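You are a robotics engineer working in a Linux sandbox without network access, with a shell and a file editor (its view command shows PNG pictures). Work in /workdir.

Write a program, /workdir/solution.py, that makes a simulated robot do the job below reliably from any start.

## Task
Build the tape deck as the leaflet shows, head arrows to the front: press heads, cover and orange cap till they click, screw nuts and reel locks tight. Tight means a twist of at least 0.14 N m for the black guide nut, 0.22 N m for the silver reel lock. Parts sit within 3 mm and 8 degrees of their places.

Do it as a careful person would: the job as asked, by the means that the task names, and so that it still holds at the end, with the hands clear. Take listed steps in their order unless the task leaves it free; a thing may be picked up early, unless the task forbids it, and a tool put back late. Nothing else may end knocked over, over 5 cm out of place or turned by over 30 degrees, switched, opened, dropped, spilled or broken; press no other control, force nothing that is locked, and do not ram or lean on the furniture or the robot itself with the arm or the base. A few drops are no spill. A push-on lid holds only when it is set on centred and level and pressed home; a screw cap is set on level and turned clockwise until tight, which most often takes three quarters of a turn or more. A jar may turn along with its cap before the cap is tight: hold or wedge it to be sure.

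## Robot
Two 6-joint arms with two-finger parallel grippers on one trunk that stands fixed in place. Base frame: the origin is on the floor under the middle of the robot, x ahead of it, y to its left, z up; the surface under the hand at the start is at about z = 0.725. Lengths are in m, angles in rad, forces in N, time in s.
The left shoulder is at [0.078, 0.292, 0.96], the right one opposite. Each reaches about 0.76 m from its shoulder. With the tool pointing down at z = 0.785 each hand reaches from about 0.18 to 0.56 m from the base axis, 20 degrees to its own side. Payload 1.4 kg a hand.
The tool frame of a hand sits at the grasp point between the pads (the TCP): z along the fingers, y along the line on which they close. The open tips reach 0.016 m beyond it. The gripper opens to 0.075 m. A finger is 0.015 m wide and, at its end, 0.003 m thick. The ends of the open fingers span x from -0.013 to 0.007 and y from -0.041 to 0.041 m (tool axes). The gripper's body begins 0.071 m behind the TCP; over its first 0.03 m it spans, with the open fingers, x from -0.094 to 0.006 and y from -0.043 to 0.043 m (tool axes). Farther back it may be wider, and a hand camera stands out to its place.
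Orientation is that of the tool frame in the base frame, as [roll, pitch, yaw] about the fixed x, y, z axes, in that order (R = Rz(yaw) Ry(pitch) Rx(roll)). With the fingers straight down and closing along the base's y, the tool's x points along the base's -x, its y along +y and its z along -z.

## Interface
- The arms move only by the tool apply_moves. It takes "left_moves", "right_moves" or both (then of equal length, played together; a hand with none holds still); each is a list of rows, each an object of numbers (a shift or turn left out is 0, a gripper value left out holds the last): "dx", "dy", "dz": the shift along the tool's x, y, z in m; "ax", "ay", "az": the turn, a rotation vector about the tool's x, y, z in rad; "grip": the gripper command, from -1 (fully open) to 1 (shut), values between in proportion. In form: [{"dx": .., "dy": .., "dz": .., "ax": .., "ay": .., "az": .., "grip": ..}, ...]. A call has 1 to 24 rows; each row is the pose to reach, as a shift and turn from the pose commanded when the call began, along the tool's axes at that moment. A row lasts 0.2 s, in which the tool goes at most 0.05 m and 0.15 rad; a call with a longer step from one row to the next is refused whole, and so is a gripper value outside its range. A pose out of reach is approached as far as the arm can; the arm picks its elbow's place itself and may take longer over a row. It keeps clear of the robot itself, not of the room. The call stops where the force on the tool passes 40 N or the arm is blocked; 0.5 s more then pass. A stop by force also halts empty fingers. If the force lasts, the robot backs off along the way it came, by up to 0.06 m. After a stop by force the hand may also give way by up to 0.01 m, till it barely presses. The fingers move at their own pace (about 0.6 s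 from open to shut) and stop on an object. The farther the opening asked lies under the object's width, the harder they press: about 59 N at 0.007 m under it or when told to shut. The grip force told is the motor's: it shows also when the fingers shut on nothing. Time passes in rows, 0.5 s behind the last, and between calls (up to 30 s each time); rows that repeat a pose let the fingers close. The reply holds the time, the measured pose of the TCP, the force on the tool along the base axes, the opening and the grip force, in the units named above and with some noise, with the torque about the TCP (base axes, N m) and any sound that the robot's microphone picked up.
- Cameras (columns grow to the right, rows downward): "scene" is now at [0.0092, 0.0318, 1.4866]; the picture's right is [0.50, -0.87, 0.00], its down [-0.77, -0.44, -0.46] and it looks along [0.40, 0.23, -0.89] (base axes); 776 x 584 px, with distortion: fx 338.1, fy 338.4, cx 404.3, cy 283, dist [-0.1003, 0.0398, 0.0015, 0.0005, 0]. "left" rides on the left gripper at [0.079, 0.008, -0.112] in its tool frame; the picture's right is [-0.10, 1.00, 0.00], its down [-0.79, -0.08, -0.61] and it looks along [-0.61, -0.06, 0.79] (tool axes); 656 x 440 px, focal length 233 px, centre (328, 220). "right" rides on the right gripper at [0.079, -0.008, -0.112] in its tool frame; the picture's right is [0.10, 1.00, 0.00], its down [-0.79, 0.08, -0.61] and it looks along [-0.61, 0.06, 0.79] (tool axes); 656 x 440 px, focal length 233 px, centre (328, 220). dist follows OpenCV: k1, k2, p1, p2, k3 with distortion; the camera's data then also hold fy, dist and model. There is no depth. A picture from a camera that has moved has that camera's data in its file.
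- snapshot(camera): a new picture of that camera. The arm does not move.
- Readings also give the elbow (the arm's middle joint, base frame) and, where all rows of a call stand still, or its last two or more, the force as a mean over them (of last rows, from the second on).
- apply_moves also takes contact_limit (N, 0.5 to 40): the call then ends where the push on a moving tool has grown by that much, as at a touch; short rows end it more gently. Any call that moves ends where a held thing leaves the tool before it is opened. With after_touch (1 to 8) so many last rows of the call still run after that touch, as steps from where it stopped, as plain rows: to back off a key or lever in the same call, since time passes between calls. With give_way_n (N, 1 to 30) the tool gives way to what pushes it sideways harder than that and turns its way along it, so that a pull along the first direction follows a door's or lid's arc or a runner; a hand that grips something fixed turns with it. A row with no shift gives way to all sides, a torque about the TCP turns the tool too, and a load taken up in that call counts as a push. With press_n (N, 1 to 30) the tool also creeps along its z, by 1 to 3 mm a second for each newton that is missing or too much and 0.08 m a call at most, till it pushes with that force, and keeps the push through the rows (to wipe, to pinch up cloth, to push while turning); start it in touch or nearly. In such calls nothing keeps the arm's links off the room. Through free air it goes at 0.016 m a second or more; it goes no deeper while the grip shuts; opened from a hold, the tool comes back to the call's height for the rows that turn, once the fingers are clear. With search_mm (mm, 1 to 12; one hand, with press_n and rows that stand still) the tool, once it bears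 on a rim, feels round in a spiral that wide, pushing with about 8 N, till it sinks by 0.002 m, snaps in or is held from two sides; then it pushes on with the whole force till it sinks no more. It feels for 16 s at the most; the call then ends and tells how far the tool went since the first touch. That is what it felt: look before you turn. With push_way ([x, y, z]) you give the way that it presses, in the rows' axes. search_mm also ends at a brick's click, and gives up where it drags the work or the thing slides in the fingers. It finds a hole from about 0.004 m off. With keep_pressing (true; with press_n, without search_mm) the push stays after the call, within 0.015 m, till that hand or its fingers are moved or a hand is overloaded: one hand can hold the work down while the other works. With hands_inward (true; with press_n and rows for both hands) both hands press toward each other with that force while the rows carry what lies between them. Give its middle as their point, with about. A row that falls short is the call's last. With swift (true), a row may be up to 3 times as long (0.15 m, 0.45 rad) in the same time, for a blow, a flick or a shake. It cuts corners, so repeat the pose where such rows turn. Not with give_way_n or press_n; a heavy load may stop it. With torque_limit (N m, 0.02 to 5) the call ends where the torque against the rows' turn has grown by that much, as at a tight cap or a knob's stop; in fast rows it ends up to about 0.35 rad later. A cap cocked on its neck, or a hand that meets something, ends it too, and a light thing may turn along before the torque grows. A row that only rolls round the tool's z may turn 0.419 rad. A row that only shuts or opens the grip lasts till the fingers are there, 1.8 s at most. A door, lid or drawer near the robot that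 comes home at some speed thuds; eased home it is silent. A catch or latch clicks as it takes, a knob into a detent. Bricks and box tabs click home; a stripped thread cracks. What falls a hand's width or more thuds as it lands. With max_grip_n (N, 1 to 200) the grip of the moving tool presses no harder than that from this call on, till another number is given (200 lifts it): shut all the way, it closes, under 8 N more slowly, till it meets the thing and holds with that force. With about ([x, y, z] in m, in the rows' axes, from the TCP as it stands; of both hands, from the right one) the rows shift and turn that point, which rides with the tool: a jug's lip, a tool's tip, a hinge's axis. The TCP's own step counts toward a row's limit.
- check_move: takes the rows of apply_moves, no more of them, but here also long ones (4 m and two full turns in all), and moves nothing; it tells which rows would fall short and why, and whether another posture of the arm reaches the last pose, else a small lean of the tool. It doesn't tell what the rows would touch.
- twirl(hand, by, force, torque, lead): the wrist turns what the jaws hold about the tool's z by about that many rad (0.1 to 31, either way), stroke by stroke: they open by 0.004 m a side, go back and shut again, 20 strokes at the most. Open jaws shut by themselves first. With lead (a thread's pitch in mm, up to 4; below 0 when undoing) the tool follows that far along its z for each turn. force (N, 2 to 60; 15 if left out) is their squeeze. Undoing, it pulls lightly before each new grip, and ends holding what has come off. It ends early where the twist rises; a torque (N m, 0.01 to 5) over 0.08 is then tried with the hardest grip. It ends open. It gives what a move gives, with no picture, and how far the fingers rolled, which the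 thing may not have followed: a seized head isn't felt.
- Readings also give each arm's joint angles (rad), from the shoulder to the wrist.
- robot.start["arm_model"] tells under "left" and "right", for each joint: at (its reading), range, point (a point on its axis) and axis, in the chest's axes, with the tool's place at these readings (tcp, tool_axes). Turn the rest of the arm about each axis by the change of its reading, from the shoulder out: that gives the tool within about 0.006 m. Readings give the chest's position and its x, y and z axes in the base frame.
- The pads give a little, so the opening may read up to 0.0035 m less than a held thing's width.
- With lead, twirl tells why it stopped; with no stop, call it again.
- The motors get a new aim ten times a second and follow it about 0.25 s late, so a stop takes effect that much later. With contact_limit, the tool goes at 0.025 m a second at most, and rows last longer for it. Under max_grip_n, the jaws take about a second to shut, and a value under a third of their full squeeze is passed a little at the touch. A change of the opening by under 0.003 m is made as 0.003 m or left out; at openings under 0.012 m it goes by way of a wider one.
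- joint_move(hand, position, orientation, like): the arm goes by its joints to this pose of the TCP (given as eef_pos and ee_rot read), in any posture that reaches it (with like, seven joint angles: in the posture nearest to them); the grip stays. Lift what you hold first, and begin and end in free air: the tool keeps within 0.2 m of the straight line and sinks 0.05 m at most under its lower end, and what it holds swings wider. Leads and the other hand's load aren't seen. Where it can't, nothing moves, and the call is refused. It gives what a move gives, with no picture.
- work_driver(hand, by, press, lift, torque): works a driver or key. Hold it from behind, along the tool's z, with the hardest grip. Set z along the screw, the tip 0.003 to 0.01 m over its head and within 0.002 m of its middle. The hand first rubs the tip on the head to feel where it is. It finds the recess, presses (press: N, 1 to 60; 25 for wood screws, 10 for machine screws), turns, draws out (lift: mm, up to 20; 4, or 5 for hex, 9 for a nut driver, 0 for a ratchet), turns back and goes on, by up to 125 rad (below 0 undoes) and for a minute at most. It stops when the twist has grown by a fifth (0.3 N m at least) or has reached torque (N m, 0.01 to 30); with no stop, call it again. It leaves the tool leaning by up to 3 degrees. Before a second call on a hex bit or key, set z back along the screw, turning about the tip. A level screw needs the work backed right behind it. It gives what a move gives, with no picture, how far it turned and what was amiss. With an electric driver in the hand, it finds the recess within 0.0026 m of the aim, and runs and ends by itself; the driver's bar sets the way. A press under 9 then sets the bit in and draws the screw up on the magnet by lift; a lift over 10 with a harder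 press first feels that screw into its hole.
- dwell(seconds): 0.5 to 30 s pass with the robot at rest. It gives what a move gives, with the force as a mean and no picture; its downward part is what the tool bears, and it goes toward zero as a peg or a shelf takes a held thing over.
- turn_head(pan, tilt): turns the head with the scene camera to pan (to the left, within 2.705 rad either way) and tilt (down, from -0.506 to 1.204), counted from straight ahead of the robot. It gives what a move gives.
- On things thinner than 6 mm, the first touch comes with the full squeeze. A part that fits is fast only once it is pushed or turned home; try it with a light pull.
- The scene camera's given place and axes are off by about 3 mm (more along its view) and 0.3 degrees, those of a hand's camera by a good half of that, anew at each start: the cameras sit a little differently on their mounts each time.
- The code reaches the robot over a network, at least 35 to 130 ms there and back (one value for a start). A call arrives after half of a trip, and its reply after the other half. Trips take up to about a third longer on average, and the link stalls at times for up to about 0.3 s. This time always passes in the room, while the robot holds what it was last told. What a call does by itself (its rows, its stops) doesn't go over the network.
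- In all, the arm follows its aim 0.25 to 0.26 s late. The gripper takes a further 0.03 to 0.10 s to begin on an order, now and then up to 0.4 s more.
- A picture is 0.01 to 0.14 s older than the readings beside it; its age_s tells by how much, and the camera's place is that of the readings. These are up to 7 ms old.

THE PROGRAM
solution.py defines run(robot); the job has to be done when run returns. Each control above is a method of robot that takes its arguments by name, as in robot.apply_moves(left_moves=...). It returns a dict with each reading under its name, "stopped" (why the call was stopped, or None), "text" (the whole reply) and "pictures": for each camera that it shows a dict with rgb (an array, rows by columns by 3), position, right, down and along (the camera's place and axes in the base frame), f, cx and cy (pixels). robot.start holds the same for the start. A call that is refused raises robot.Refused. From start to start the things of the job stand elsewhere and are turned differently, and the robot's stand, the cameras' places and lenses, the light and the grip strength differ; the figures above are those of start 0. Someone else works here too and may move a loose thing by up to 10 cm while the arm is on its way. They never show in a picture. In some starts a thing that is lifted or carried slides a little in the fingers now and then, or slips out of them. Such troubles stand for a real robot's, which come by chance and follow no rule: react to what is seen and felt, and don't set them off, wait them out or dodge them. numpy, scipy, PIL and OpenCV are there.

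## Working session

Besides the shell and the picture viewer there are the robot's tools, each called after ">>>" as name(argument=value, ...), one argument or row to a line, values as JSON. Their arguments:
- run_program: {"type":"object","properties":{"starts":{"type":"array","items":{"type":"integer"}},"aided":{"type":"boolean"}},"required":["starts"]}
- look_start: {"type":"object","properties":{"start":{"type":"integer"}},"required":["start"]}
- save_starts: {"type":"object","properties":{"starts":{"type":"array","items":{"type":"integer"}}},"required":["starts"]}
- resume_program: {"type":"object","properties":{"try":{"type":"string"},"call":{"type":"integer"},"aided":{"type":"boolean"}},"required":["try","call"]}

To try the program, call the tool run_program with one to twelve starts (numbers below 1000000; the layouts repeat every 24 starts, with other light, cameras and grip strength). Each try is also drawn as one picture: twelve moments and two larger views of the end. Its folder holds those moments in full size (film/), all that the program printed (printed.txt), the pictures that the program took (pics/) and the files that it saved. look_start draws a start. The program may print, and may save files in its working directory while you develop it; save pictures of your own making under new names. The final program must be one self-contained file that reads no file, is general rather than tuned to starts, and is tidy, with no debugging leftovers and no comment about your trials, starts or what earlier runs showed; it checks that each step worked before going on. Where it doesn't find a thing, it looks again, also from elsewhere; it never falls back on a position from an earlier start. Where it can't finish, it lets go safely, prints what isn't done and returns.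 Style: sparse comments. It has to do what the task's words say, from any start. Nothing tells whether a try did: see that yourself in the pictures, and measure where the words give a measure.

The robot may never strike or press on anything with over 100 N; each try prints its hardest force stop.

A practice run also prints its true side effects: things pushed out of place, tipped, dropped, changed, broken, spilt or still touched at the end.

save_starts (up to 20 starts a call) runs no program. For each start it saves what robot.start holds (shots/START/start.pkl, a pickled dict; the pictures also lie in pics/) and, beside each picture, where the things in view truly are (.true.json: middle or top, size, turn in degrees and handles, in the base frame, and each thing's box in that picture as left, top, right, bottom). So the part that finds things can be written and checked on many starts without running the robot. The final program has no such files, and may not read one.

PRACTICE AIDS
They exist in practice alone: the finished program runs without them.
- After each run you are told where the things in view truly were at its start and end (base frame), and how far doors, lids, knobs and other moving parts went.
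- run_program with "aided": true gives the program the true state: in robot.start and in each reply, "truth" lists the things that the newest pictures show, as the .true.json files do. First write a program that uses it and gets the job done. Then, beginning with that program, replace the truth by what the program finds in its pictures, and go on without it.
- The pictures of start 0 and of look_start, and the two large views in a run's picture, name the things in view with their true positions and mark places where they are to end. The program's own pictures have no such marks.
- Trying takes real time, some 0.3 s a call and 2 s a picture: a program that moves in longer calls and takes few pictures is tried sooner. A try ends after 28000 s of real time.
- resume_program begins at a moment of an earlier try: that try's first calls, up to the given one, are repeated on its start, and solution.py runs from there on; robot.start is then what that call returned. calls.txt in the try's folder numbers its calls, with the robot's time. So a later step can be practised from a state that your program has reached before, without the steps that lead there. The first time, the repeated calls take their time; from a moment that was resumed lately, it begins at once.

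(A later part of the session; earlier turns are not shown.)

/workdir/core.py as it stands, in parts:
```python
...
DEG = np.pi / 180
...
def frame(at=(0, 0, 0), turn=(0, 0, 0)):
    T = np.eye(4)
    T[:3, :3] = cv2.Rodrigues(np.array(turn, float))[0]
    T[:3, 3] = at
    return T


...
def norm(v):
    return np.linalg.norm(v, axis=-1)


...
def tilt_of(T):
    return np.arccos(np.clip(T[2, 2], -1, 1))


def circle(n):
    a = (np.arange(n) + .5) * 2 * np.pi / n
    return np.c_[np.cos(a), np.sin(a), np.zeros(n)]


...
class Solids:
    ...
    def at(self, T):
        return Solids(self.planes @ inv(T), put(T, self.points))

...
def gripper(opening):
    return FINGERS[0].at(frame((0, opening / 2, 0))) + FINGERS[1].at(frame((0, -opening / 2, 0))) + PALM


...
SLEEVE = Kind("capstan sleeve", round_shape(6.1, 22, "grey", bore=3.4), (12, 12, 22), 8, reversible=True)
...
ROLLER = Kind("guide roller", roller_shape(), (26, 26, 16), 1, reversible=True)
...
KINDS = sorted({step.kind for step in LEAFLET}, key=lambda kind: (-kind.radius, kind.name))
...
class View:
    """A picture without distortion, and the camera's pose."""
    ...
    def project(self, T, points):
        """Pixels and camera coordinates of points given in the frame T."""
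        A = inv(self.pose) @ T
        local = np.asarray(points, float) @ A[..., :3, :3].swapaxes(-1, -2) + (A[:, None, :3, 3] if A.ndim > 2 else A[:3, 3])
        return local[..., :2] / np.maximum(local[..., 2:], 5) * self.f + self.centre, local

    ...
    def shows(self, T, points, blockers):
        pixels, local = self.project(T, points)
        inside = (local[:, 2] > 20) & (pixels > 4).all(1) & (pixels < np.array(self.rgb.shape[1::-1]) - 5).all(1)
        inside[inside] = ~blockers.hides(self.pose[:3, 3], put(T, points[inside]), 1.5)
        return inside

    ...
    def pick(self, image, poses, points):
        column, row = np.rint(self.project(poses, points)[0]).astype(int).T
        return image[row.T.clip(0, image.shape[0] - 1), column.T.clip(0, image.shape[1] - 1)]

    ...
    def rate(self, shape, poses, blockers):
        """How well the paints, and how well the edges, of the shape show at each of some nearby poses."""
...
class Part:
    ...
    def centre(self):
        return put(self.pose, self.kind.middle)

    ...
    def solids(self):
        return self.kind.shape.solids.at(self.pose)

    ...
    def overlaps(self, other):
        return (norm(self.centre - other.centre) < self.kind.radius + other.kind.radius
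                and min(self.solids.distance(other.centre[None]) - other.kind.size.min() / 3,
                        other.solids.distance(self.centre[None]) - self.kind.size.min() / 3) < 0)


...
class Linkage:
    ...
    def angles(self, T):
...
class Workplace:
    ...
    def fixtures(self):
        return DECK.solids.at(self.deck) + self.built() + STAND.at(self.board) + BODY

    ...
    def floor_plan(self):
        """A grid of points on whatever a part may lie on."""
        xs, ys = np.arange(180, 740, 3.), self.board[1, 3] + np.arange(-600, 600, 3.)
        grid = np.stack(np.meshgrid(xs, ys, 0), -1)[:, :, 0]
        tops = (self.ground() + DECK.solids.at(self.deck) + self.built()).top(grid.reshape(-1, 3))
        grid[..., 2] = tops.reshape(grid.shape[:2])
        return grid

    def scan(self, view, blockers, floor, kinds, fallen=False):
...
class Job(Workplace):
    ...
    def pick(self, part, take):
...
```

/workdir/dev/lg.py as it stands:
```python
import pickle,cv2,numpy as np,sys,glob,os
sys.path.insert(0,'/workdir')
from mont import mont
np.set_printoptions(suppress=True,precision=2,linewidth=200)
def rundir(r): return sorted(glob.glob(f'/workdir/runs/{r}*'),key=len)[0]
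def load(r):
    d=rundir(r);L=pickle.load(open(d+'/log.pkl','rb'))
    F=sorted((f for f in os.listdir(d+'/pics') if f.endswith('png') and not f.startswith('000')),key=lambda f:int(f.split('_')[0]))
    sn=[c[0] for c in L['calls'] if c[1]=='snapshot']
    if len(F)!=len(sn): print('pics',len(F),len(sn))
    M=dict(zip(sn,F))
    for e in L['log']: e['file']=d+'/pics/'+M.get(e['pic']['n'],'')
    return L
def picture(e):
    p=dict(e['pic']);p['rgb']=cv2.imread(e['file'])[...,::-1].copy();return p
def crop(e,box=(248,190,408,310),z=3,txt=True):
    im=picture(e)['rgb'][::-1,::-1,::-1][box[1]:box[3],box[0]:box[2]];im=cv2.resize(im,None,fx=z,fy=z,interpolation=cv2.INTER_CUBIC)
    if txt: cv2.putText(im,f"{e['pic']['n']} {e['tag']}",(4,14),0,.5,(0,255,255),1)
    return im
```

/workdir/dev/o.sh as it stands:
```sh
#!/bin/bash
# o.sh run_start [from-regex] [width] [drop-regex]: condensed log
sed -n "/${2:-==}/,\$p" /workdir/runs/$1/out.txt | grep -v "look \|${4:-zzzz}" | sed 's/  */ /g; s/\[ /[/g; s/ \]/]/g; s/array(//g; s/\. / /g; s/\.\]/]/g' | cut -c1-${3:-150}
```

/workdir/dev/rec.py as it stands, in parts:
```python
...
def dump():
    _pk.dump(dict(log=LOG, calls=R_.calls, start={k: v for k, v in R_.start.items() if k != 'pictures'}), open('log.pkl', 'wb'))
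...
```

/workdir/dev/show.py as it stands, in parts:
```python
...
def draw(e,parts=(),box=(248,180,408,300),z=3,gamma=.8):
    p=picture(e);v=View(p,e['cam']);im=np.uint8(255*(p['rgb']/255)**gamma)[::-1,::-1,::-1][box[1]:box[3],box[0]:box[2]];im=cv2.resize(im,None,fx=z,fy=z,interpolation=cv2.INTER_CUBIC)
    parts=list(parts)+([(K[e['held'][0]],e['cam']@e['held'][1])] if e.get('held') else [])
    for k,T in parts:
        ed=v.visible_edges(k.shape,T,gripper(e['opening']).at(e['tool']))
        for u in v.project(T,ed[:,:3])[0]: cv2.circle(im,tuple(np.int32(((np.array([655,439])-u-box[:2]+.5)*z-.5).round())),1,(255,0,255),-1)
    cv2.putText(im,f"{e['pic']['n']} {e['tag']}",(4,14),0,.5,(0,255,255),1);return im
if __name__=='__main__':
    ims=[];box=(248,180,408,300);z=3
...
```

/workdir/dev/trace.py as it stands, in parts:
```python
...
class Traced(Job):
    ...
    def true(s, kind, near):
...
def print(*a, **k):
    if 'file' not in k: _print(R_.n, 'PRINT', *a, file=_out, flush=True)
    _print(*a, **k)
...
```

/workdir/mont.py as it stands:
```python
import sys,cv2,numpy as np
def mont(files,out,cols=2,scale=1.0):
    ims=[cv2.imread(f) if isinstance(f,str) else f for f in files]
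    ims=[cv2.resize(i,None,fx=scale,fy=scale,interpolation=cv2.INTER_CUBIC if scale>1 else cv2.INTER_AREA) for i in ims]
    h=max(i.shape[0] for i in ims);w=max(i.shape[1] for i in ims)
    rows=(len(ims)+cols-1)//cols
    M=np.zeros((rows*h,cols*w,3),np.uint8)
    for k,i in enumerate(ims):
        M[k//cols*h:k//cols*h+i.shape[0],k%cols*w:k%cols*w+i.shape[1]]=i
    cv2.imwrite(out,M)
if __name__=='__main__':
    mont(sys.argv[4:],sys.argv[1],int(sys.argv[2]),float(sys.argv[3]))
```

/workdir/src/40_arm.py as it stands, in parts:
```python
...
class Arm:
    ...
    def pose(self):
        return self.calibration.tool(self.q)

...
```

View /workdir/v/a.png

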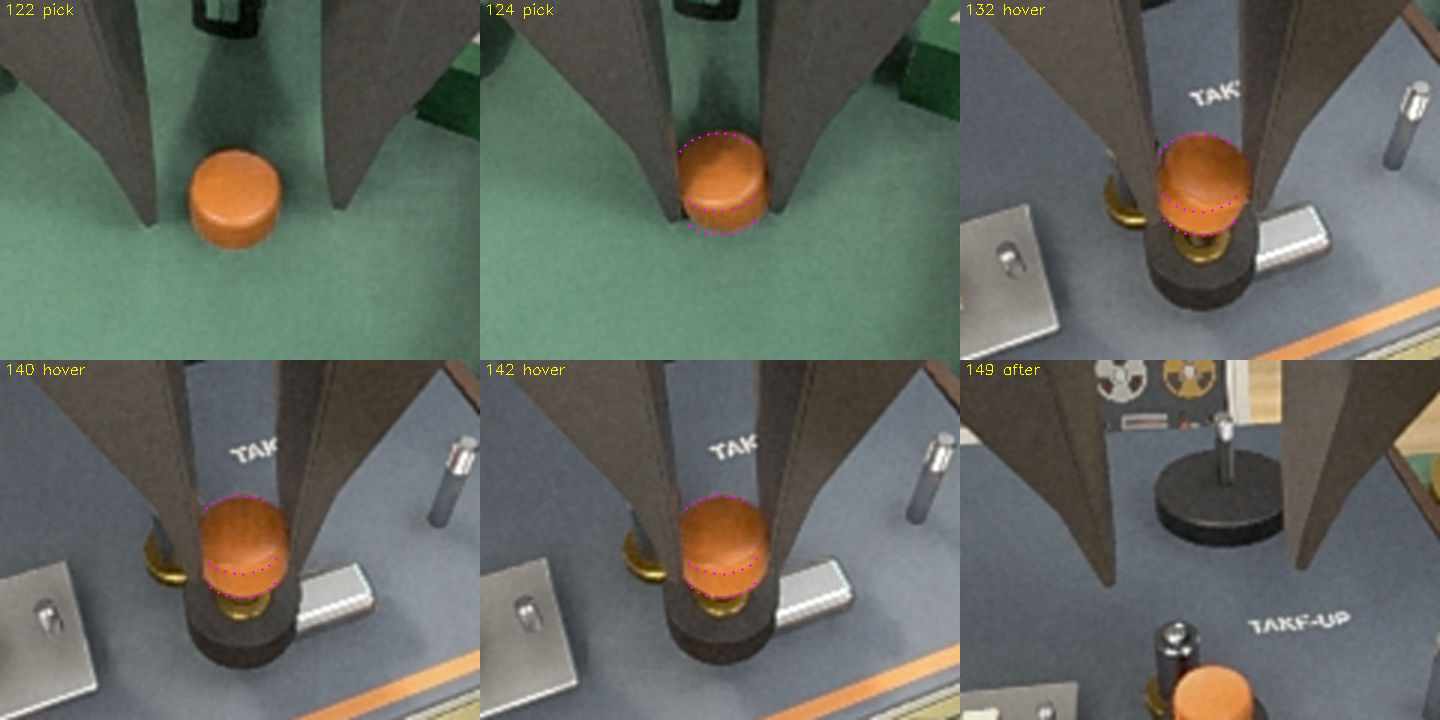

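```bash
cd /workdir && cat > dev/raw.py <<'E'
import sys;sys.path.insert(0,'/workdir/dev')
from lg import *
L=pickle.load(open(rundir(sys.argv[1])+'/log.pkl','rb'))
for n,k,kw,r in L['calls']:
    if int(sys.argv[2])<=n<=int(sys.argv[3]):
        if k=='snapshot': print(n,'snap',r.get('clock'), r.get('left_eef_pos'));continue
        rows=kw.get('left_moves',[])
        print(n,k[:5],len(rows),{a:b for a,b in kw.items() if a!='left_moves'} or '',r['clock'],(np.array(r['left_eef_pos'])*1e3).round(1),(np.array(r['left_joint angles'])*57.3).round(1),r['left_contact_force'],r['left_ft_torque'][2],r['left_finger_gap'],r['left_gripper_force'],r.get('heard') or '','last dz %.1f'%(rows[-1]['dz']*1e3) if rows else '')
E
python dev/raw.py 014_start3 119 145; python dev/raw.py 014_start2 29 38
```

```text
119 apply 20  318.7 [462.1 507.9 756.6] [-28.8  65.8   0.   54.7  61.   87.4   5.3] [-0.1, 0.3, 3.5] 0.03 0.0366 0.0  last dz 52.1
120 snap None None
121 apply 16  322.6 [461.5 506.9 760.8] [-28.8  65.4   0.   54.5  61.7  87.3   5.2] [0.7, -0.3, 0.7] -0.01 0.0366 0.1  last dz -12.2
122 snap None None
123 apply 1 {'max_grip_n': 200} 323.7 [459.4 506.1 756.8] [-28.7  65.3   0.   55.8  60.7  87.5   5.2] [1.4, 1.8, 0.4] 0.01 0.0185 56.4  last dz 0.0
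124 snap None None
125 apply 18  328.1 [422.5 207.2 865.6] [13.  38.6  0.  79.6 64.4 87.5  2.2] [1.0, 0.3, 0.1] -0.04 0.0189 56.4  last dz -89.0
126 snap None None
127 apply 9  330.6 [418.9 207.  840.1] [13.2 40.1  0.  83.2 59.8 87.6  2.3] [-0.2, 0.3, 0.0] 0.01 0.0189 55.8  last dz 26.4
128 snap None None
129 apply 7  332.7 [421.  206.5 843.6] [13.1 39.8  0.  82.7 60.1 87.3  2. ] [0.6, 0.8, 0.3] 0.01 0.0189 56.2  last dz -3.1
130 snap None None
131 apply 7  334.9 [420.2 206.2 847.3] [13.2 39.5  0.  82.5 60.8 87.6  2.4] [-2.7, 1.3, 1.6] -0.02 0.0189 56.2  last dz -3.9
132 snap None None
133 apply 8  337.2 [421.2 205.7 832.6] [13.2 40.6  0.  84.  57.8 87.5  2.4] [1.5, 0.2, 0.0] 0.03 0.0189 56.4  last dz 17.1
134 apply 4  338.6 [422.  207.7 826.3] [13.1 41.4  0.  84.3 57.  87.8  2. ] [-3.1, 1.0, 13.5] -0.02 0.0181 55.8  last dz 31.4
135 apply 4  340.0 [423.  208.3 825.4] [13.  41.6  0.  84.1 57.  88.   2. ] [-1.0, 1.0, 19.8] 0.0 0.017 55.8  last dz 17.9
136 apply 4  341.3 [422.9 208.5 825. ] [13.  41.6  0.  84.1 56.9 88.   1.9] [0.1, 0.1, 25.7] 0.0 0.017 56.2  last dz 14.2
137 apply 4  342.7 [420.1 209.2 821.1] [13.1 42.   0.  84.6 56.8 88.1  1.9] [1.8, -0.5, 31.9] -0.03 0.017 55.9  last dz 13.7
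138 apply 5  344.3 [422.3 208.  827.8] [13.  41.3  0.  84.1 57.2 87.8  2. ] [2.7, -1.2, 0.3] -0.01 0.017 56.8  last dz -80.7
139 apply 11  347.1 [421.6 206.4 843.4] [13.1 39.8  0.  82.9 59.8 87.4  2.3] [0.5, 0.9, 0.7] -0.01 0.017 56.1  last dz -9.9
140 snap None None
141 apply 7  349.2 [420.2 206.6 843.7] [13.2 39.8  0.  82.8 60.2 87.5  2.2] [-1.3, 1.1, 0.6] 0.05 0.017 56.1  last dz -0.2
142 snap None None
143 apply 7  351.3 [419.9 206.  833.7] [13.3 40.4  0.  84.1 58.2 87.5  2.2] [2.0, -0.7, 2.2] 0.02 0.017 55.9  last dz 13.1
144 apply 4  352.7 [420.7 207.7 832.2] [13.1 40.5  0.  84.3 57.7 87.7  2.2] [1.6, -0.1, 14.3] -0.01 0.017 56.2  last dz 30.0
145 apply 4  353.6 [422.3 207.3 827.4] [13.1 41.2  0.  84.2 57.1 87.9  2.2] [0.3, 0.5, 0.8] 0.0 0.017 56.5  last dz 12.9
29 apply 20  83.8 [412.2 704.4 743.9] [-48.4  71.3   0.   45.6  47.8  90.8  -3.7] [7.9, 9.1, 1.2] -0.02 0.0325 0.2  last dz 50.7
30 snap None None
31 apply 17  87.8 [408.8 704.3 755.8] [-48.7  68.9   0.   47.7  48.   90.8  -3.7] [0.1, 0.0, 1.9] 0.04 0.0325 0.1  last dz -16.0
32 snap None None
33 apply 15  91.7 [407.8 702.8 752.1] [-48.7  68.8   0.   48.7  47.2  90.7  -3.8] [-0.3, -0.3, 0.4] -0.03 0.0325 0.0  last dz 2.2
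34 snap None None
35 apply 15  95.4 [407.7 702.2 753.3] [-48.6  68.6   0.   48.8  47.3  90.7  -3.5] [-0.2, -0.1, 1.3] 0.02 0.0325 0.0  last dz 0.5
36 snap None None
37 apply 1 {'max_grip_n': 200} 96.5 [408.1 702.4 755.3] [-48.7  68.8   0.   47.9  48.2  90.5  -3.7] [0.6, 0.4, 1.4] 0.02 0.0 35.6  last dz 0.0
38 apply 9  99.0 [407.1 700.9 797. ] [-48.6  66.2   0.   43.5  55.8  90.6  -3.6] [-1.0, -0.9, -0.9] 0.04 0.015 0.0  last dz -51.1
```

```bash
cd /workdir && cat > /tmp/a.py <<'E'
import sys;sys.path.insert(0,'/workdir/dev')
from lg import *
from core import *
lk=Linkage('left')
def rp(r): return frame(np.array(r['left_eef_pos'])*1e3,Rotation.from_euler('xyz',r['left_ee_rot']).as_rotvec())
for run in ['014_start0','014_start1','014_start2','014_start3','014_start7','014_start11','014_start22','014_start6']:
    L=pickle.load(open(rundir(run)+'/log.pkl','rb'));aim=rp(L['start']);prev=None;pl=None
    for n,k,kw,r in L['calls']:
        if k!='apply_moves': continue
        rows=kw.get('left_moves')
        if not rows: continue
        w=rows[-1];aim=aim@frame(np.array([w['dx'],w['dy'],w['dz']])*1e3,(w['ax'],w['ay'],w['az']))
        if r['stopped']: aim=rp(r)
        lag=(lk.angles(aim)-lk.angles(rp(r)))/DEG
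        if len(rows)==1 and abs(w['dz'])<1e-6: print(run[4:],n,(rp(r)[:3,3]-prev[:3,3]).round(1),'lag',pl.round(1),'->',lag.round(1),r['left_finger_gap'])
        prev=rp(r);pl=lag
E
python /tmp/a.py | sed 's/  */ /g'
```

```text
start0 31 [-0.5 0.3 -0.6] lag [ 0. 0.4 0.1 -0.1 -0.3 -0.3] -> [ 0.1 0.1 0.4 -0.4 -0.2 -0.1] 0.0137
start0 57 [-0.6 0.8 -1.4] lag [-0.1 0.2 0.4 -0.3 -0.1 -0.3] -> [-0.1 0.1 0.1 -0.1 -0.2 -0.1] 0.0248
start0 83 [ 0.1 -1. -0.1] lag [-0.1 0.1 0.6 -0.5 -0.3 -0.2] -> [-0.1 0. 0.7 -0.5 -0.3 -0.1] 0.0241
start1 22 [-0.2 -0.5 0.1] lag [-0.2 0.5 -0.1 -0. -0.3 -0.2] -> [-0.2 0.5 -0.1 -0.1 -0.3 -0.2] 0.0541
start1 26 [-0.1 -0.3 -0.5] lag [-0.2 0.8 -0.4 0.1 -0.3 -0.2] -> [-0.1 0.3 0.5 -0.6 -0.3 -0.2] 0.0341
start1 50 [-0.5 0.2 -0.6] lag [-0.2 0.4 0.2 -0.2 -0.2 -0.1] -> [-0.2 0.3 0.3 -0.3 -0.2 0.1] 0.0299
start2 37 [0.4 0.2 2. ] lag [-0. 0.9 -0.5 0.1 -0.3 -0.3] -> [-0.1 0.6 0.5 -0.8 -0. -0.1] 0.0
start2 47 [ 0.9 0.2 -0.9] lag [-0. 0.4 0.1 -0.2 -0.3 -0.1] -> [-0. 0.1 0.6 -0.3 -0.1 -0. ] 0.0136
start2 68 [ 1.7 -0.5 -0.1] lag [ 0.1 0.4 0.1 -0.4 -0.4 -0.3] -> [-0.2 0.1 0.7 -0.7 -0.2 -0.1] 0.0248
start2 91 [-0.7 0. -0.7] lag [-0.1 0.5 0.2 -0.4 -0.3 -0. ] -> [-0. 0.5 -0.1 -0. -0.3 -0.1] 0.0136
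start3 69 [3. 0.3 0. ] lag [-0.1 0.5 0.3 -0.4 -0.3 -0.2] -> [-0.2 0.6 -0.1 0.7 -0.4 0.1] 0.0115
start3 81 [ 0.5 0.3 -0.1] lag [-0.2 0.3 0.1 -0.2 -0. -0.2] -> [-0.1 0.3 0.1 -0. -0.1 -0.1] 0.0115
start3 104 [-0.1 0.2 -1.7] lag [-0.2 0.5 0.1 -0.1 -0.2 -0.2] -> [-0.2 0.3 0.2 -0. -0. 0.1] 0.0266
start3 123 [-2.1 -0.8 -4. ] lag [-0.2 0.2 0.5 -0.5 -0.2 -0.1] -> [-0.2 0.3 -0.8 0.5 -0.3 -0.2] 0.0185
start3 158 [-0.4 -0.8 -1. ] lag [-0.3 0.2 0.1 0.1 -0.2 0.1] -> [-0.2 0.1 0. 0.2 -0. 0.2] 0.0174
start3 170 [-0.9 0. -0.9] lag [-0.2 0. 0.3 -0. -0.3 0. ] -> [-0.1 -0.1 0.1 0.3 -0.3 -0.1] 0.0174
start7 27 [ 0. -0.1 -0.3] lag [-0.2 0.5 -0. 0. -0.2 -0.2] -> [-0.2 0.5 -0.1 0.1 -0.3 -0.2] 0.036
start7 33 [-0.1 -0.5 -2. ] lag [-0.2 0.7 -0.2 -0.1 -0.3 -0.1] -> [-0.2 0.2 0.2 -0.3 -0.1 0.1] 0.0168
start7 59 [-0.7 -0.8 -1.9] lag [-0.1 0.4 0.3 -0.2 -0.4 0.1] -> [-0.1 0.1 0.4 -0.3 -0.3 -0.1] 0.0207
start7 80 [ 0. -0.3 -0.6] lag [-0.1 0.3 0.3 -0.2 -0.4 -0.3] -> [-0.1 0.2 0.4 -0.2 -0.2 -0. ] 0.0207
start7 111 [ 0.2 -0.9 -1.1] lag [-0.1 0.3 -0. -0. -0.3 -0.2] -> [-0. -0.1 0.5 -0.2 -0.1 0.1] 0.0372
start11 35 [ 0.5 0.9 -1.1] lag [-0. 0.3 0.4 -0.6 -0.3 -0.3] -> [-0.2 0.4 0.1 -0.1 -0.2 0.1] 0.0209
start11 38 [0. 0. 0.] lag [-0.3 -0.2 0.1 -0.1 0.1 0.2] -> [-0.3 -0.2 0.1 -0.1 0.1 0.2] 0.0209
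start11 127 [0.1 0.1 0.2] lag [-0.1 0.5 -0.1 -0.2 -0.2 -0.4] -> [-0.1 0.5 -0.1 -0.2 -0.1 -0. ] 0.0209
start11 216 [-0.1 -0.1 -0.5] lag [-0. 0.4 -0. -0.2 -0.3 0. ] -> [-0.1 0.4 -0.2 0.1 -0.1 0.1] 0.0209
start11 311 [-0.5 -0.5 -0.7] lag [-0. 0.5 -0. -0.3 -0.1 -0.1] -> [ 0.1 0.4 -0.2 0. -0.2 -0.4] 0.0209
start11 408 [-0.1 -0.3 -0.2] lag [ 0. 0.6 -0.1 -0.2 -0.2 -0.1] -> [-0. 0.5 -0.1 -0.2 0. -0.2] 0.0209
start11 515 [-0.9 0.7 -0.7] lag [ 0. 0.4 -0.2 0.1 -0.1 -0.1] -> [ 0. 0.2 -0.1 -0.2 -0.2 -0.1] 0.0209
start22 32 [0.1 0. 0.1] lag [-0.1 -0.4 0.1 0.1 0.3 0.3] -> [-0.1 -0.4 0.2 0.1 0.3 0.2] 0.0202
start22 51 [ 0. -0.5 -1. ] lag [-0.1 0.3 0.2 -0.3 -0.2 -0.3] -> [-0.1 0.2 0.1 0. -0.1 -0.1] 0.0133
start22 66 [-0.5 -1.3 0.2] lag [-0.3 0.3 -0. 0.1 -0.3 -0.2] -> [-0.1 0.2 0.1 0. -0.3 -0.2] 0.0444
start22 83 [-1.5 0.3 -1.6] lag [-0.2 0.4 -0.3 0.3 -0.4 -0.2] -> [-0.1 0.5 -0.9 0.4 -0.4 -0.2] 0.0444
start22 105 [ 0. 0.1 -0.1] lag [-0.1 0.4 0.4 -0.3 -0.2 -0.4] -> [-0.1 0.4 0.3 -0.2 -0.2 -0.3] 0.0444
start6 34 [-0.6 -1. -0.8] lag [-0.3 0.2 0.5 -0.2 -0.2 -0. ] -> [-0.2 0.1 0.3 -0.2 -0.1 0.2] 0.0133
start6 59 [-0.1 -0.2 -0.9] lag [-0.2 0.6 -0.1 0. -0.3 -0.2] -> [-0.2 0.4 0.1 -0. -0.1 0. ] 0.0241
start6 62 [-0.1 0. -0.1] lag [-0.1 0.2 -0.2 0.2 -0.2 -0.2] -> [-0.1 0.2 -0.2 0.2 -0.2 -0.2] 0.0241
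start6 84 [ 0.1 0.1 -1. ] lag [-0.2 0.3 -0.1 -0.3 -0.3 -0. ] -> [-0.2 0. 0.1 -0.3 -0.3 -0.1] 0.0133
start6 96 [-1.1 0.9 -0.5] lag [-0.1 0.3 0.1 -0.1 -0.4 -0.2] -> [-0.2 0.4 -0.2 0.1 -0.3 -0.1] 0.0139
```

```bash
cd /workdir && dev/o.sh 014_start0 "== 12" 190 "between\|  load\|stops so far" | head -50; dev/o.sh 014_start1 "== 16" 190 "between\|  load\|stops so far" | head -60
```

```text
72 == 12 black guide nut clock 147.0 cpu 21
74 inspect 0.76 moved [0.3 -4.3 -0.2] t-e [1.4 4.5 -0.6] tilt 0/0 
74 plan True [393 -58 743] pitch 0 take 26 43 [-50 65 -36 -32 -4 -52] place 34 43 [-22 44 -13 -33 -4 -5]
76 feel 737.0 corr [-0.5 0.3 -1.3] tips 0.17 Fz 2.5 mount [1.2 0.3 -0.5]
84 picked 24.1 tips 4.91
95 PECK 4 [0 0] depth 4.57 off [1.9 -1.2] F [3.2 -2 3.9] t-e [-0.7 0.9 1.4] tilt 1/1
97 THREAD True turned 113 [-0.1 -1.6 3.7] [(0.8389, 1.4), (0.8397, -7.3)]
100 stroke M 0.02 F [-4.3 1.4 -7.3] from -143 to 67 pads [1.2 -0.5 8.3] 24.4
105 stroke M 0.05 F [6.1 -2.2 2.2] from -123 to 67 pads [0.7 -0.7 7.8] 25.0
110 stroke M 0.05 F [6.2 -4.4 -0.1] from -123 to 67 pads [0.8 -1.2 10.1] 25.0
115 stroke M 0.09 F [3.7 -2.1 2.9] from -123 to 67 pads [0.7 -0.9 8.5] 24.8
120 stroke M 0.07 F [7.4 -4.4 -0.4] from -123 to 67 pads [0.9 -1.2 8.9] 24.8
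125 stroke M 0.07 F [5.6 -3 3] from -123 to 66 pads [0.3 -1.3 10] 25.0
130 stroke M 0.07 F [4.8 -2.5 2.6] from -123 to 67 pads [0.7 -1 9.1] 25.0
135 stroke M 0.09 F [4.5 -2.6 1.3] from -123 to 67 pads [0.7 -1 10.2] 24.6
140 stroke M 0.07 F [0.5 0.3 1] from -123 to 67 pads [0.9 -1.1 8.7] 24.8
145 stroke M 0.07 F [-0.1 1.4 0.7] from -123 to 67 pads [0.5 -1.8 9] 25.0
150 stroke M 0.06 F [7.8 -3.1 1.1] from -123 to 67 pads [0.3 -1.7 9.3] 25.0
151 !! apply_moves stopped in row 21 (left hand): the torque grew by the amount asked; the commanded pose is now the measured one {'stopped in row 21 (left hand)': 'the torque grew by the am
154 stroke M -0.12 F [-5.2 3.7 -0.1] from -87 to 67 pads [0.7 -1.4 8.6] 24.6
162 TIGHTEN False 10.38 [0.2, 0.18, 0.24, 0.22, 0.27, 0.3, 0.22, 0.22] 57.6
163 !! apply_moves stopped in row 13 (left hand): the held thing left the tool; the commanded pose is now the measured one {'stopped in row 13 (left hand)': 'the held thing left the tool; th
166 stroke M 0.05 F [-1 0.2 -0.6] from -34 to 66 pads [0.7 -1.1 9.7] 24.8
172 TIGHTEN True 7.79 [0.12, 0.09, 0.19, 0.3, 0.33, 0.47] 55.5
174 PRINT todo 0
174 END 404.6 23.35
41 == 16 silver reel lock clock 85.5 cpu 16
43 inspect 0.73 moved [-0.4 2 0.5] t-e [0.2 3.1 0.1] tilt 0/0 
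43 plan True [456 -54 745] pitch 20 take 27 49 [-42 65 -34 -46 9 27] place 34 49 [-13 52 -28 -41 -0 -1]
45 feel 737.0 corr [-2 0.9 -2.8] tips 0.17 Fz 4.4 mount [0.1 -0.3 3.6]
51 picked 29.9 tips 3.37
62 PECK 4 [0 0] depth 1.55 off [0.3 -0.3] F [2 0.8 3.8] t-e [-0.6 -0.1 -0.6] tilt 1/1
65 THREAD False turned 0 [-0 -0.9 8.1] [(0.8434, -1.3), (0.8492, -4.9), (0.848, -1.9)]
72 PECK 3 [0 0] depth -0.74 off [-0.4 -0.5] F [3.6 -0.8 5.1] t-e [1 -0.2 -2.3] tilt 1/1
75 THREAD False turned -1 [-1.1 -1.6 9] [(0.8414, -0.3), (0.8491, -4.3), (0.8471, -0.1)]
78 PECK 1 [1.2 -0.3] depth 0.55 off [0.7 -0.2] F [3.4 -1.3 4.3] t-e [0.4 -0.2 -1] tilt 0/1
81 THREAD False turned 0 [0.4 -1.6 8.6] [(0.8437, 0.9), (0.8489, -5.0), (0.8475, -0.5)]
86 PECK 2 [-1.2 0.3] depth -0.37 off [-1 -0.2] F [3.2 -0.7 4] t-e [0.7 -0.5 -1.7] tilt 1/1
89 THREAD False turned 0 [-1.2 -1.5 8.8] [(0.8429, 0.8), (0.8494, -3.9), (0.8473, -0.3)]
94 PECK 2 [0.3 1.2] depth 0.83 off [-0.2 -0.4] F [4.7 -1.5 5.7] t-e [1 0.1 -1.7] tilt 1/1
97 THREAD False turned 0 [0.2 -1.2 9.5] [(0.836, -0.5), (0.8495, -0.7), (0.847, 0.5)]
102 PECK 2 [-0.3 -1.2] depth -0.05 off [-0.6 -0.2] F [2.4 -0.6 7.4] t-e [1.2 -0.5 -1.8] tilt 1/1
104 THREAD True turned 77 [0.6 -0.5 9] [(0.8494, 3.3), (0.8502, -3.7)]
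106 stroke M 0.01 F [-1.2 -0.7 -3.7] from -92 to 68 pads [-1.7 3.1 8.8] 31.0
109 stroke M 0.07 F [-7.6 1.6 0.9] from -92 to 67 pads [0.7 1 12.8] 31.0
112 stroke M 0.1 F [6.7 -1 1.9] from -92 to 67 pads [1.2 0.8 12.6] 30.6
115 stroke M 0.1 F [11.5 -1.9 0.4] from -92 to 68 pads [1.1 1.1 10.8] 30.8
118 stroke M 0.09 F [-13.2 2.7 -0.1] from -92 to 68 pads [1.3 2 11.4] 31.0
121 stroke M 0.09 F [-7.1 0.8 -0.3] from -92 to 67 pads [1 0.5 12.6] 30.8
124 stroke M 0.12 F [3.9 -1.4 0.3] from -92 to 67 pads [0.9 1.6 11.9] 30.8
127 stroke M 0.12 F [-2.9 -0.1 -0.4] from -92 to 67 pads [1.2 1.3 10.7] 31.0
130 stroke M 0.12 F [-12.8 2.5 0.4] from -92 to 67 pads [1.2 1.2 10.4] 30.8
133 stroke M 0.11 F [3.5 -1.2 0.6] from -92 to 68 pads [1.8 2.9 12.2] 30.6
136 stroke M 0.1 F [11.1 -2.1 3.5] from -92 to 67 pads [1.3 2 11.1] 31.0
139 stroke M 0.06 F [0.7 -0.1 0] from -92 to 67 pads [1 1.3 8.9] 31.0
140 !! apply_moves stopped in row 12 (left hand): the torque grew by the amount asked; the commanded pose is now the measured one {'stopped in row 12 (left hand)': 'the torque grew by the am
143 stroke M -0.16 F [1.6 0.1 1.1] from -16 to 68 pads [1 0.6 12.9] 31.0
151 TIGHTEN False 24.78 [0.11, 0.1, 0.09, 0.11, 0.07, 0.09, 0.09, 0.07] 53.1
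154 stroke M 0.12 F [-11.7 2 -1.4] from -92 to 68 pads [0.8 -0.1 12.8] 30.8
155 !! apply_moves stopped in row 13 (left hand): the torque grew by the amount asked; the commanded pose is now the measured one {'stopped in row 13 (left hand)': 'the torque grew by the am
158 stroke M -0.07 F [2.9 -0.5 0.3] from -22 to 67 pads [0.2 -0.3 13.1] 30.4
164 TIGHTEN True 8.13 [0.23, 0.23, 0.28, 0.31, 0.42, 0.44] 52.4
166 PRINT todo 0
166 END 392.6 18.85
```

```bash
cd /workdir && cat > dev/scanall.py <<'E'
# rescans the survey pictures of runs; caches sightings with labels
import sys;sys.path.insert(0,'/workdir/dev')
from lg import *
from core import *
import json,types,time
K={k.name:k for k in KINDS}
def truth(n):
    T=[]
    for c in('scene','left','right'):
        for t in json.load(open(f'/workdir/shots/{n}/pics/000_{c}.true.json'))['things']:
            if not any(t['centre']==u['centre'] for u in T): T.append(t)
    return T
def job(L,e,n):
    st=pickle.load(open(f'/workdir/shots/{n}/start.pkl','rb'))
    J=Job(types.SimpleNamespace(start=st));J.arm=J.arms[0];J.arm.calibration.deck=e['deck'];J.board=e['board'];return J
def scene(run):
    L=load(run);n=int(open(rundir(run)+'/out.txt').readline().split()[-1]);E=[]
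    for e in L['log']:
        if e['step'] is not None: break
        if e['tag']=='survey': E.append(e)
    return L,n,E,truth(n)
def label(p,T):
    c=[(norm(np.array(t['centre'])[:2]*1e3-p.centre[:2]),t) for t in T if t['name']==p.kind.name]
    if not c: return None
    d,t=min(c,key=lambda x:x[0]);return d<18
if __name__=='__main__':
  for run in sys.argv[1:]:
    L,n,E,T=scene(run);out=[];t0=time.time()
    for e in E[:8]:
        J=job(L,e,n);v=View(picture(e),e['cam'],e['gain']);bl=gripper(e['opening']).at(e['tool'])+J.fixtures();fl=J.floor_plan()
        J.scan(v,bl,fl,KINDS);J.scan(v,bl,fl,[ROLLER,SLEEVE],True)
        out+=[(run,e['pic']['n'],p.kind.name,p.pose,p.score,label(p,T)) for p in J.sightings]
    pickle.dump(out,open(f'/tmp/scan_{run}.pkl','wb'));print(run,len(E),len(out),round(time.time()-t0))
E
(python dev/scanall.py 014_start22 014_start2 014_start0 014_start1 & python dev/scanall.py 014_start3 014_start6 014_start11 014_start7; wait)
cat > /tmp/b.py <<'E'
import sys;sys.path.insert(0,'/workdir/dev')
from scanall import *
from show import draw
S=[s for f in glob.glob('/tmp/scan_*.pkl') for s in pickle.load(open(f,'rb'))]
Ls={}
def crop(s,z=3,h=22):
    L=Ls.get(s[0]) or Ls.setdefault(s[0],load(s[0]));e=[e for e in L['log'] if e['pic']['n']==s[1]][0];p=Part(K[s[2]],s[3]);v=View(picture(e),e['cam'])
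    u=np.array([655,439])-v.project(np.eye(4),p.centre[None])[0][0];x,y=np.clip(u.round().astype(int),h,[655-h,439-h])
    im=picture(e)['rgb'][::-1,::-1,::-1][y-h:y+h,x-h:x+h];im=cv2.resize(im,None,fx=z,fy=z,interpolation=cv2.INTER_CUBIC)
    cv2.putText(im,f"{s[0][9:]} {s[2].split()[-1][:4]} {s[4]:.2f} t{tilt_of(s[3])/DEG:.0f}",(2,10),0,.38,(0,255,255),1);return im
if __name__=='__main__':
    F=sorted([s for s in S if s[5]==False and s[2] in(ROLLER.name,SLEEVE.name)],key=lambda s:-s[4])
    Tt=sorted([s for s in S if s[5] and s[2] in(ROLLER.name,SLEEVE.name)],key=lambda s:(s[2],s[0],s[4]))
    print(len(F),len(Tt));mont([crop(s) for s in F[:40]+Tt[:70]],'/workdir/v/a.png',11)
E
python /tmp/b.py
```

```text
014_start3 6 157 38
014_start6 5 138 29
014_start11 5 152 28
014_start7 6 181 38
014_start22 14 143 54
014_start2 6 152 38
014_start0 4 120 26
014_start1 4 116 22
714 54
```

View /workdir/v/a.png

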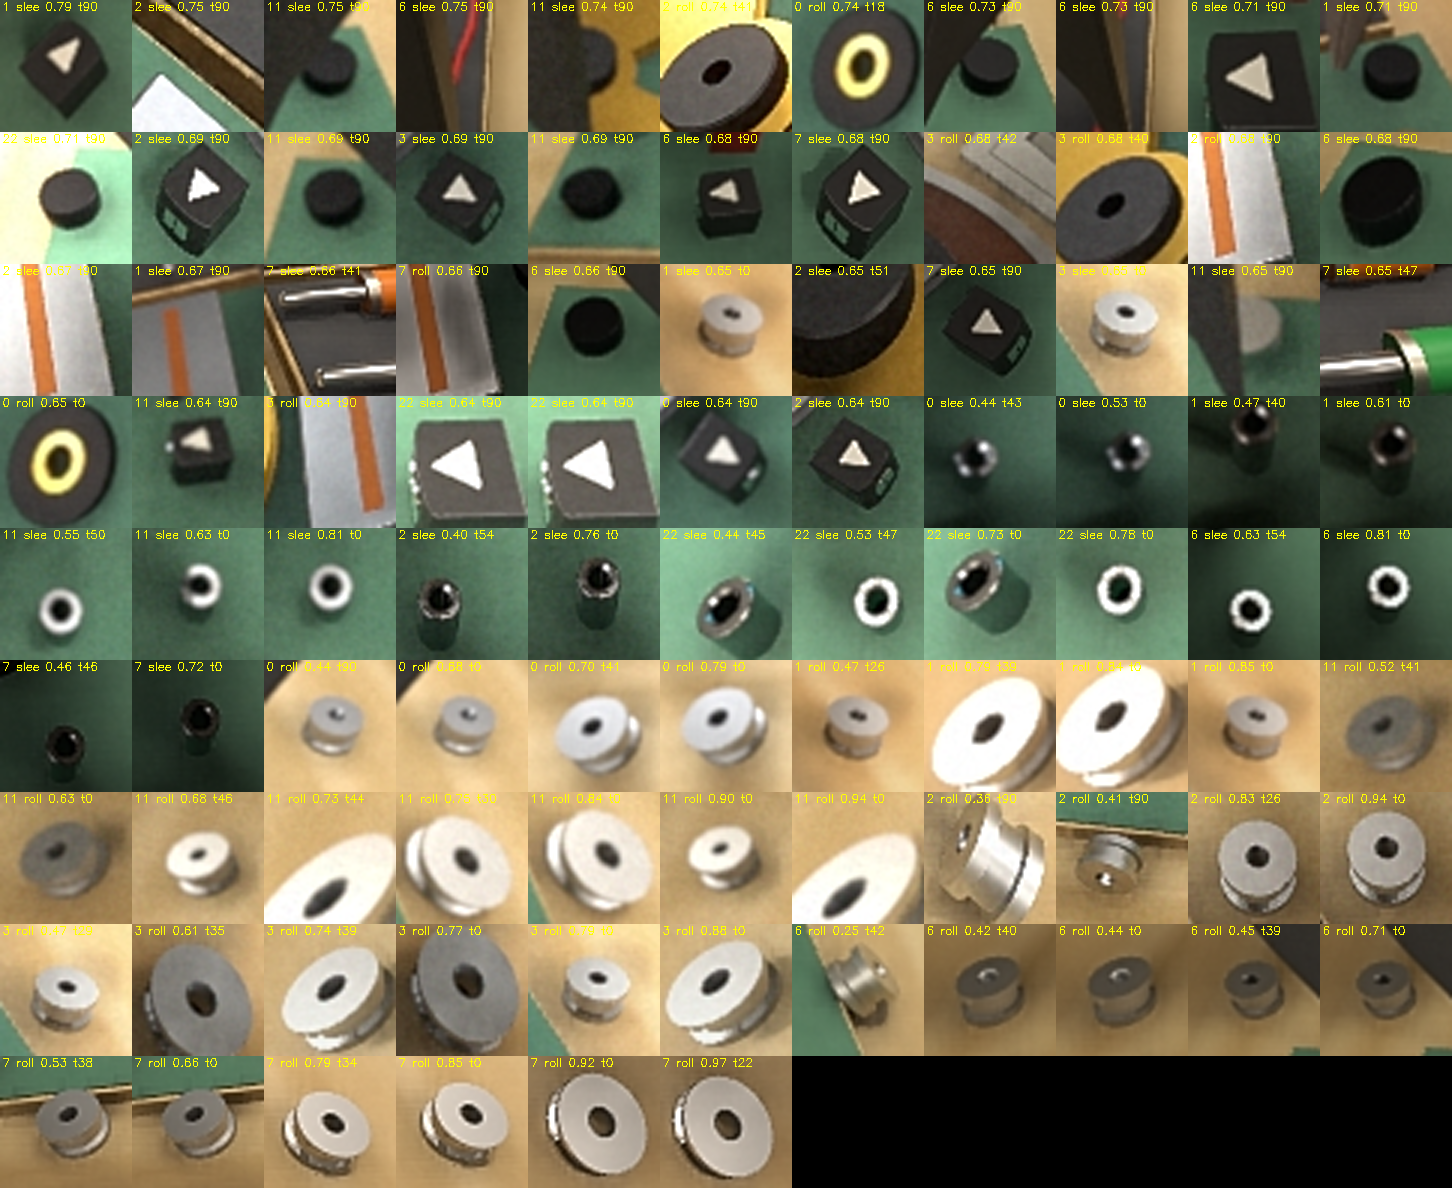

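```bash
cd /workdir && cat > /tmp/c.py <<'E'
import sys;sys.path.insert(0,'/workdir/dev');sys.path.insert(0,'/tmp')
from b import *
def halo(view,part,blockers):
    foot=np.array([*part.centre[:2],part.low])
    r=norm(part.solids.points[:,:2]-foot[:2]).max()
    pts=np.vstack([foot+(r+d)*circle(24) for d in(4,9)])
    pts=pts[view.shows(np.eye(4),pts,blockers+part.solids)]
    if len(pts)<4: return 0
    P=view.paints
    return view.pick(P['board']+P['wood']+P['green']+P['brown'],np.eye(4),pts).mean()
V={}
def vw(s):
    k=s[:2]
    if k not in V:
        V.clear();L=Ls.get(s[0]) or Ls.setdefault(s[0],load(s[0]));e=[e for e in L['log'] if e['pic']['n']==s[1]][0];J=job(L,e,0)
        V[k]=View(picture(e),e['cam'],e['gain']),gripper(e['opening']).at(e['tool'])+J.fixtures()
    return V[k]
R=[]
for s in S:
    v,bl=vw(s);p=Part(K[s[2]],s[3],s[4]);pa,ed=v.rate(p.kind.shape,p.pose[None],bl);R.append((s,halo(v,p,bl),pa[0],ed[0]))
pickle.dump(R,open('/tmp/R.pkl','wb'))
for k in KINDS:
    h=[r[1] for r in R if r[0][2]==k.name and r[0][5] and r[0][4]>.4]
    print(k.name,len(h),np.percentile(h,[0,10,50]).round(2) if h else '')
print([(r[0][0][4:],np.round(r[1:],2)) for r in R if r[0][5] and r[0][2]==ROLLER.name and r[0][4]<.45])
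for run in sorted({s[0] for s in S}):
    Q=[r for r in R if r[0][0]==run];good=[Part(K[r[0][2]],r[0][3]) for r in Q if r[0][5]!=False and r[0][4]>.5]
    F=[r for r in Q if r[0][5]==False and not any(Part(K[r[0][2]],r[0][3]).overlaps(g) for g in good)]
    F.sort(key=lambda r:-r[0][4]*r[1]);print(run[4:],len(F),[(r[0][2][-5:],round(float(r[0][4]),2),round(float(r[1]),2),int(tilt_of(r[0][3])/DEG)) for r in F[:5]])
E
python /tmp/c.py
```

```text
empty gold reel 12 [0.64 0.72 0.93]
full silver reel 14 [0.92 0.93 1.  ]
head cover 0 
silver reel lock 28 [0.97 1.   1.  ]
rubber pinch roller 13 [1. 1. 1.]
black erase head 15 [0.98 1.   1.  ]
green playback head 12 [1. 1. 1.]
red record head 12 [0.74 0.87 1.  ]
guide roller 35 [0.95 0.99 1.  ]
black guide nut 23 [0.71 0.91 1.  ]
orange roller cap 0 
brass spacer 22 [0.98 1.   1.  ]
capstan sleeve 17 [0.98 1.   1.  ]
[('start6', array([1.  , 0.63, 0.44])), ('start6', array([1.  , 0.72, 0.64])), ('start6', array([1.  , 0.9 , 0.56])), ('start6', array([1.  , 0.71, 0.62])), ('start2', array([0.99, 1.  , 0.45])), ('start2', array([0.99, 1.02, 0.5 ])), ('start0', array([1.  , 1.01, 0.53]))]
start0 39 [('leeve', 0.35, 0.98, 46), ('leeve', 0.5, 0.62, 90), ('oller', 0.4, 0.77, 50), ('oller', 0.46, 0.62, 89), ('leeve', 0.44, 0.64, 90)]
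start1 21 [('leeve', 0.48, 0.94, 47), ('leeve', 0.59, 0.66, 89), ('oller', 0.58, 0.65, 89), ('leeve', 0.41, 0.9, 47), ('leeve', 0.36, 0.93, 47)]
start11 35 [('leeve', 0.52, 0.99, 43), ('oller', 0.63, 0.62, 90), ('oller', 0.63, 0.6, 89), ('oller', 0.59, 0.6, 89), ('leeve', 0.57, 0.59, 89)]
start2 58 [('leeve', 0.75, 0.98, 90), ('leeve', 0.63, 0.88, 90), ('leeve', 0.45, 1.0, 37), ('oller', 0.68, 0.62, 89), ('leeve', 0.4, 0.94, 90)]
start22 55 [('oller', 0.49, 0.77, 38), ('leeve', 0.37, 1.0, 61), ('oller', 0.38, 0.94, 49), ('leeve', 0.52, 0.62, 90), ('leeve', 0.32, 1.0, 54)]
start3 50 [('oller', 0.68, 0.8, 42), ('leeve', 0.36, 0.95, 49), ('oller', 0.64, 0.52, 90), ('leeve', 0.35, 0.95, 43), ('leeve', 0.37, 0.9, 49)]
start6 51 [('leeve', 0.73, 0.93, 90), ('leeve', 0.62, 0.99, 90), ('leeve', 0.73, 0.71, 90), ('leeve', 0.75, 0.62, 90), ('oller', 0.46, 1.0, 0)]
start7 72 [('leeve', 0.53, 0.98, 90), ('oller', 0.42, 1.0, 0), (' lock', 0.37, 1.0, 0), ('oller', 0.34, 1.0, 89), ('leeve', 0.55, 0.59, 90)]
```

```bash
cd /workdir && cat > /tmp/d.py <<'E'
import sys;sys.path.insert(0,'/workdir/dev');sys.path.insert(0,'/tmp')
from b import *
R=pickle.load(open('/tmp/R.pkl','rb'))
def crop2(s,z=5,h=24):
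    L=Ls.get(s[0]) or Ls.setdefault(s[0],load(s[0]));e=[e for e in L['log'] if e['pic']['n']==s[1]][0];p=Part(K[s[2]],s[3]);v=View(picture(e),e['cam'])
    u=np.array([655,439])-v.project(np.eye(4),p.centre[None])[0][0];x,y=np.clip(u.round().astype(int),h,[655-h,439-h])
    im=draw(dict(e,held=None),[(p.kind,p.pose)],(x-h,y-h,x+h,y+h),z,1)
    cv2.putText(im,f"{s[0][9:]} {s[2].split()[-1][:4]} {s[4]:.2f} t{tilt_of(s[3])/DEG:.0f} {p.centre.round()}",(2,30),0,.38,(0,0,255),1);return im
if __name__=='__main__':
  A=[r[0] for r in R if r[0][5] and r[0][2]==ROLLER.name and r[0][4]<.42]
  for run in sorted({s[0] for s in S}):
    Q=[r for r in R if r[0][0]==run];good=[Part(K[r[0][2]],r[0][3]) for r in Q if r[0][5]!=False and r[0][4]>.5]
    A+=[r[0] for r in Q if r[0][5]==False and r[1]>.85 and r[0][4]>.4 and not any(Part(K[r[0][2]],r[0][3]).overlaps(g) for g in good)]
  mont([crop2(s) for s in A[:18]],'/workdir/v/a.png',6)
E
python /tmp/d.py
```

```text
(no output)
```

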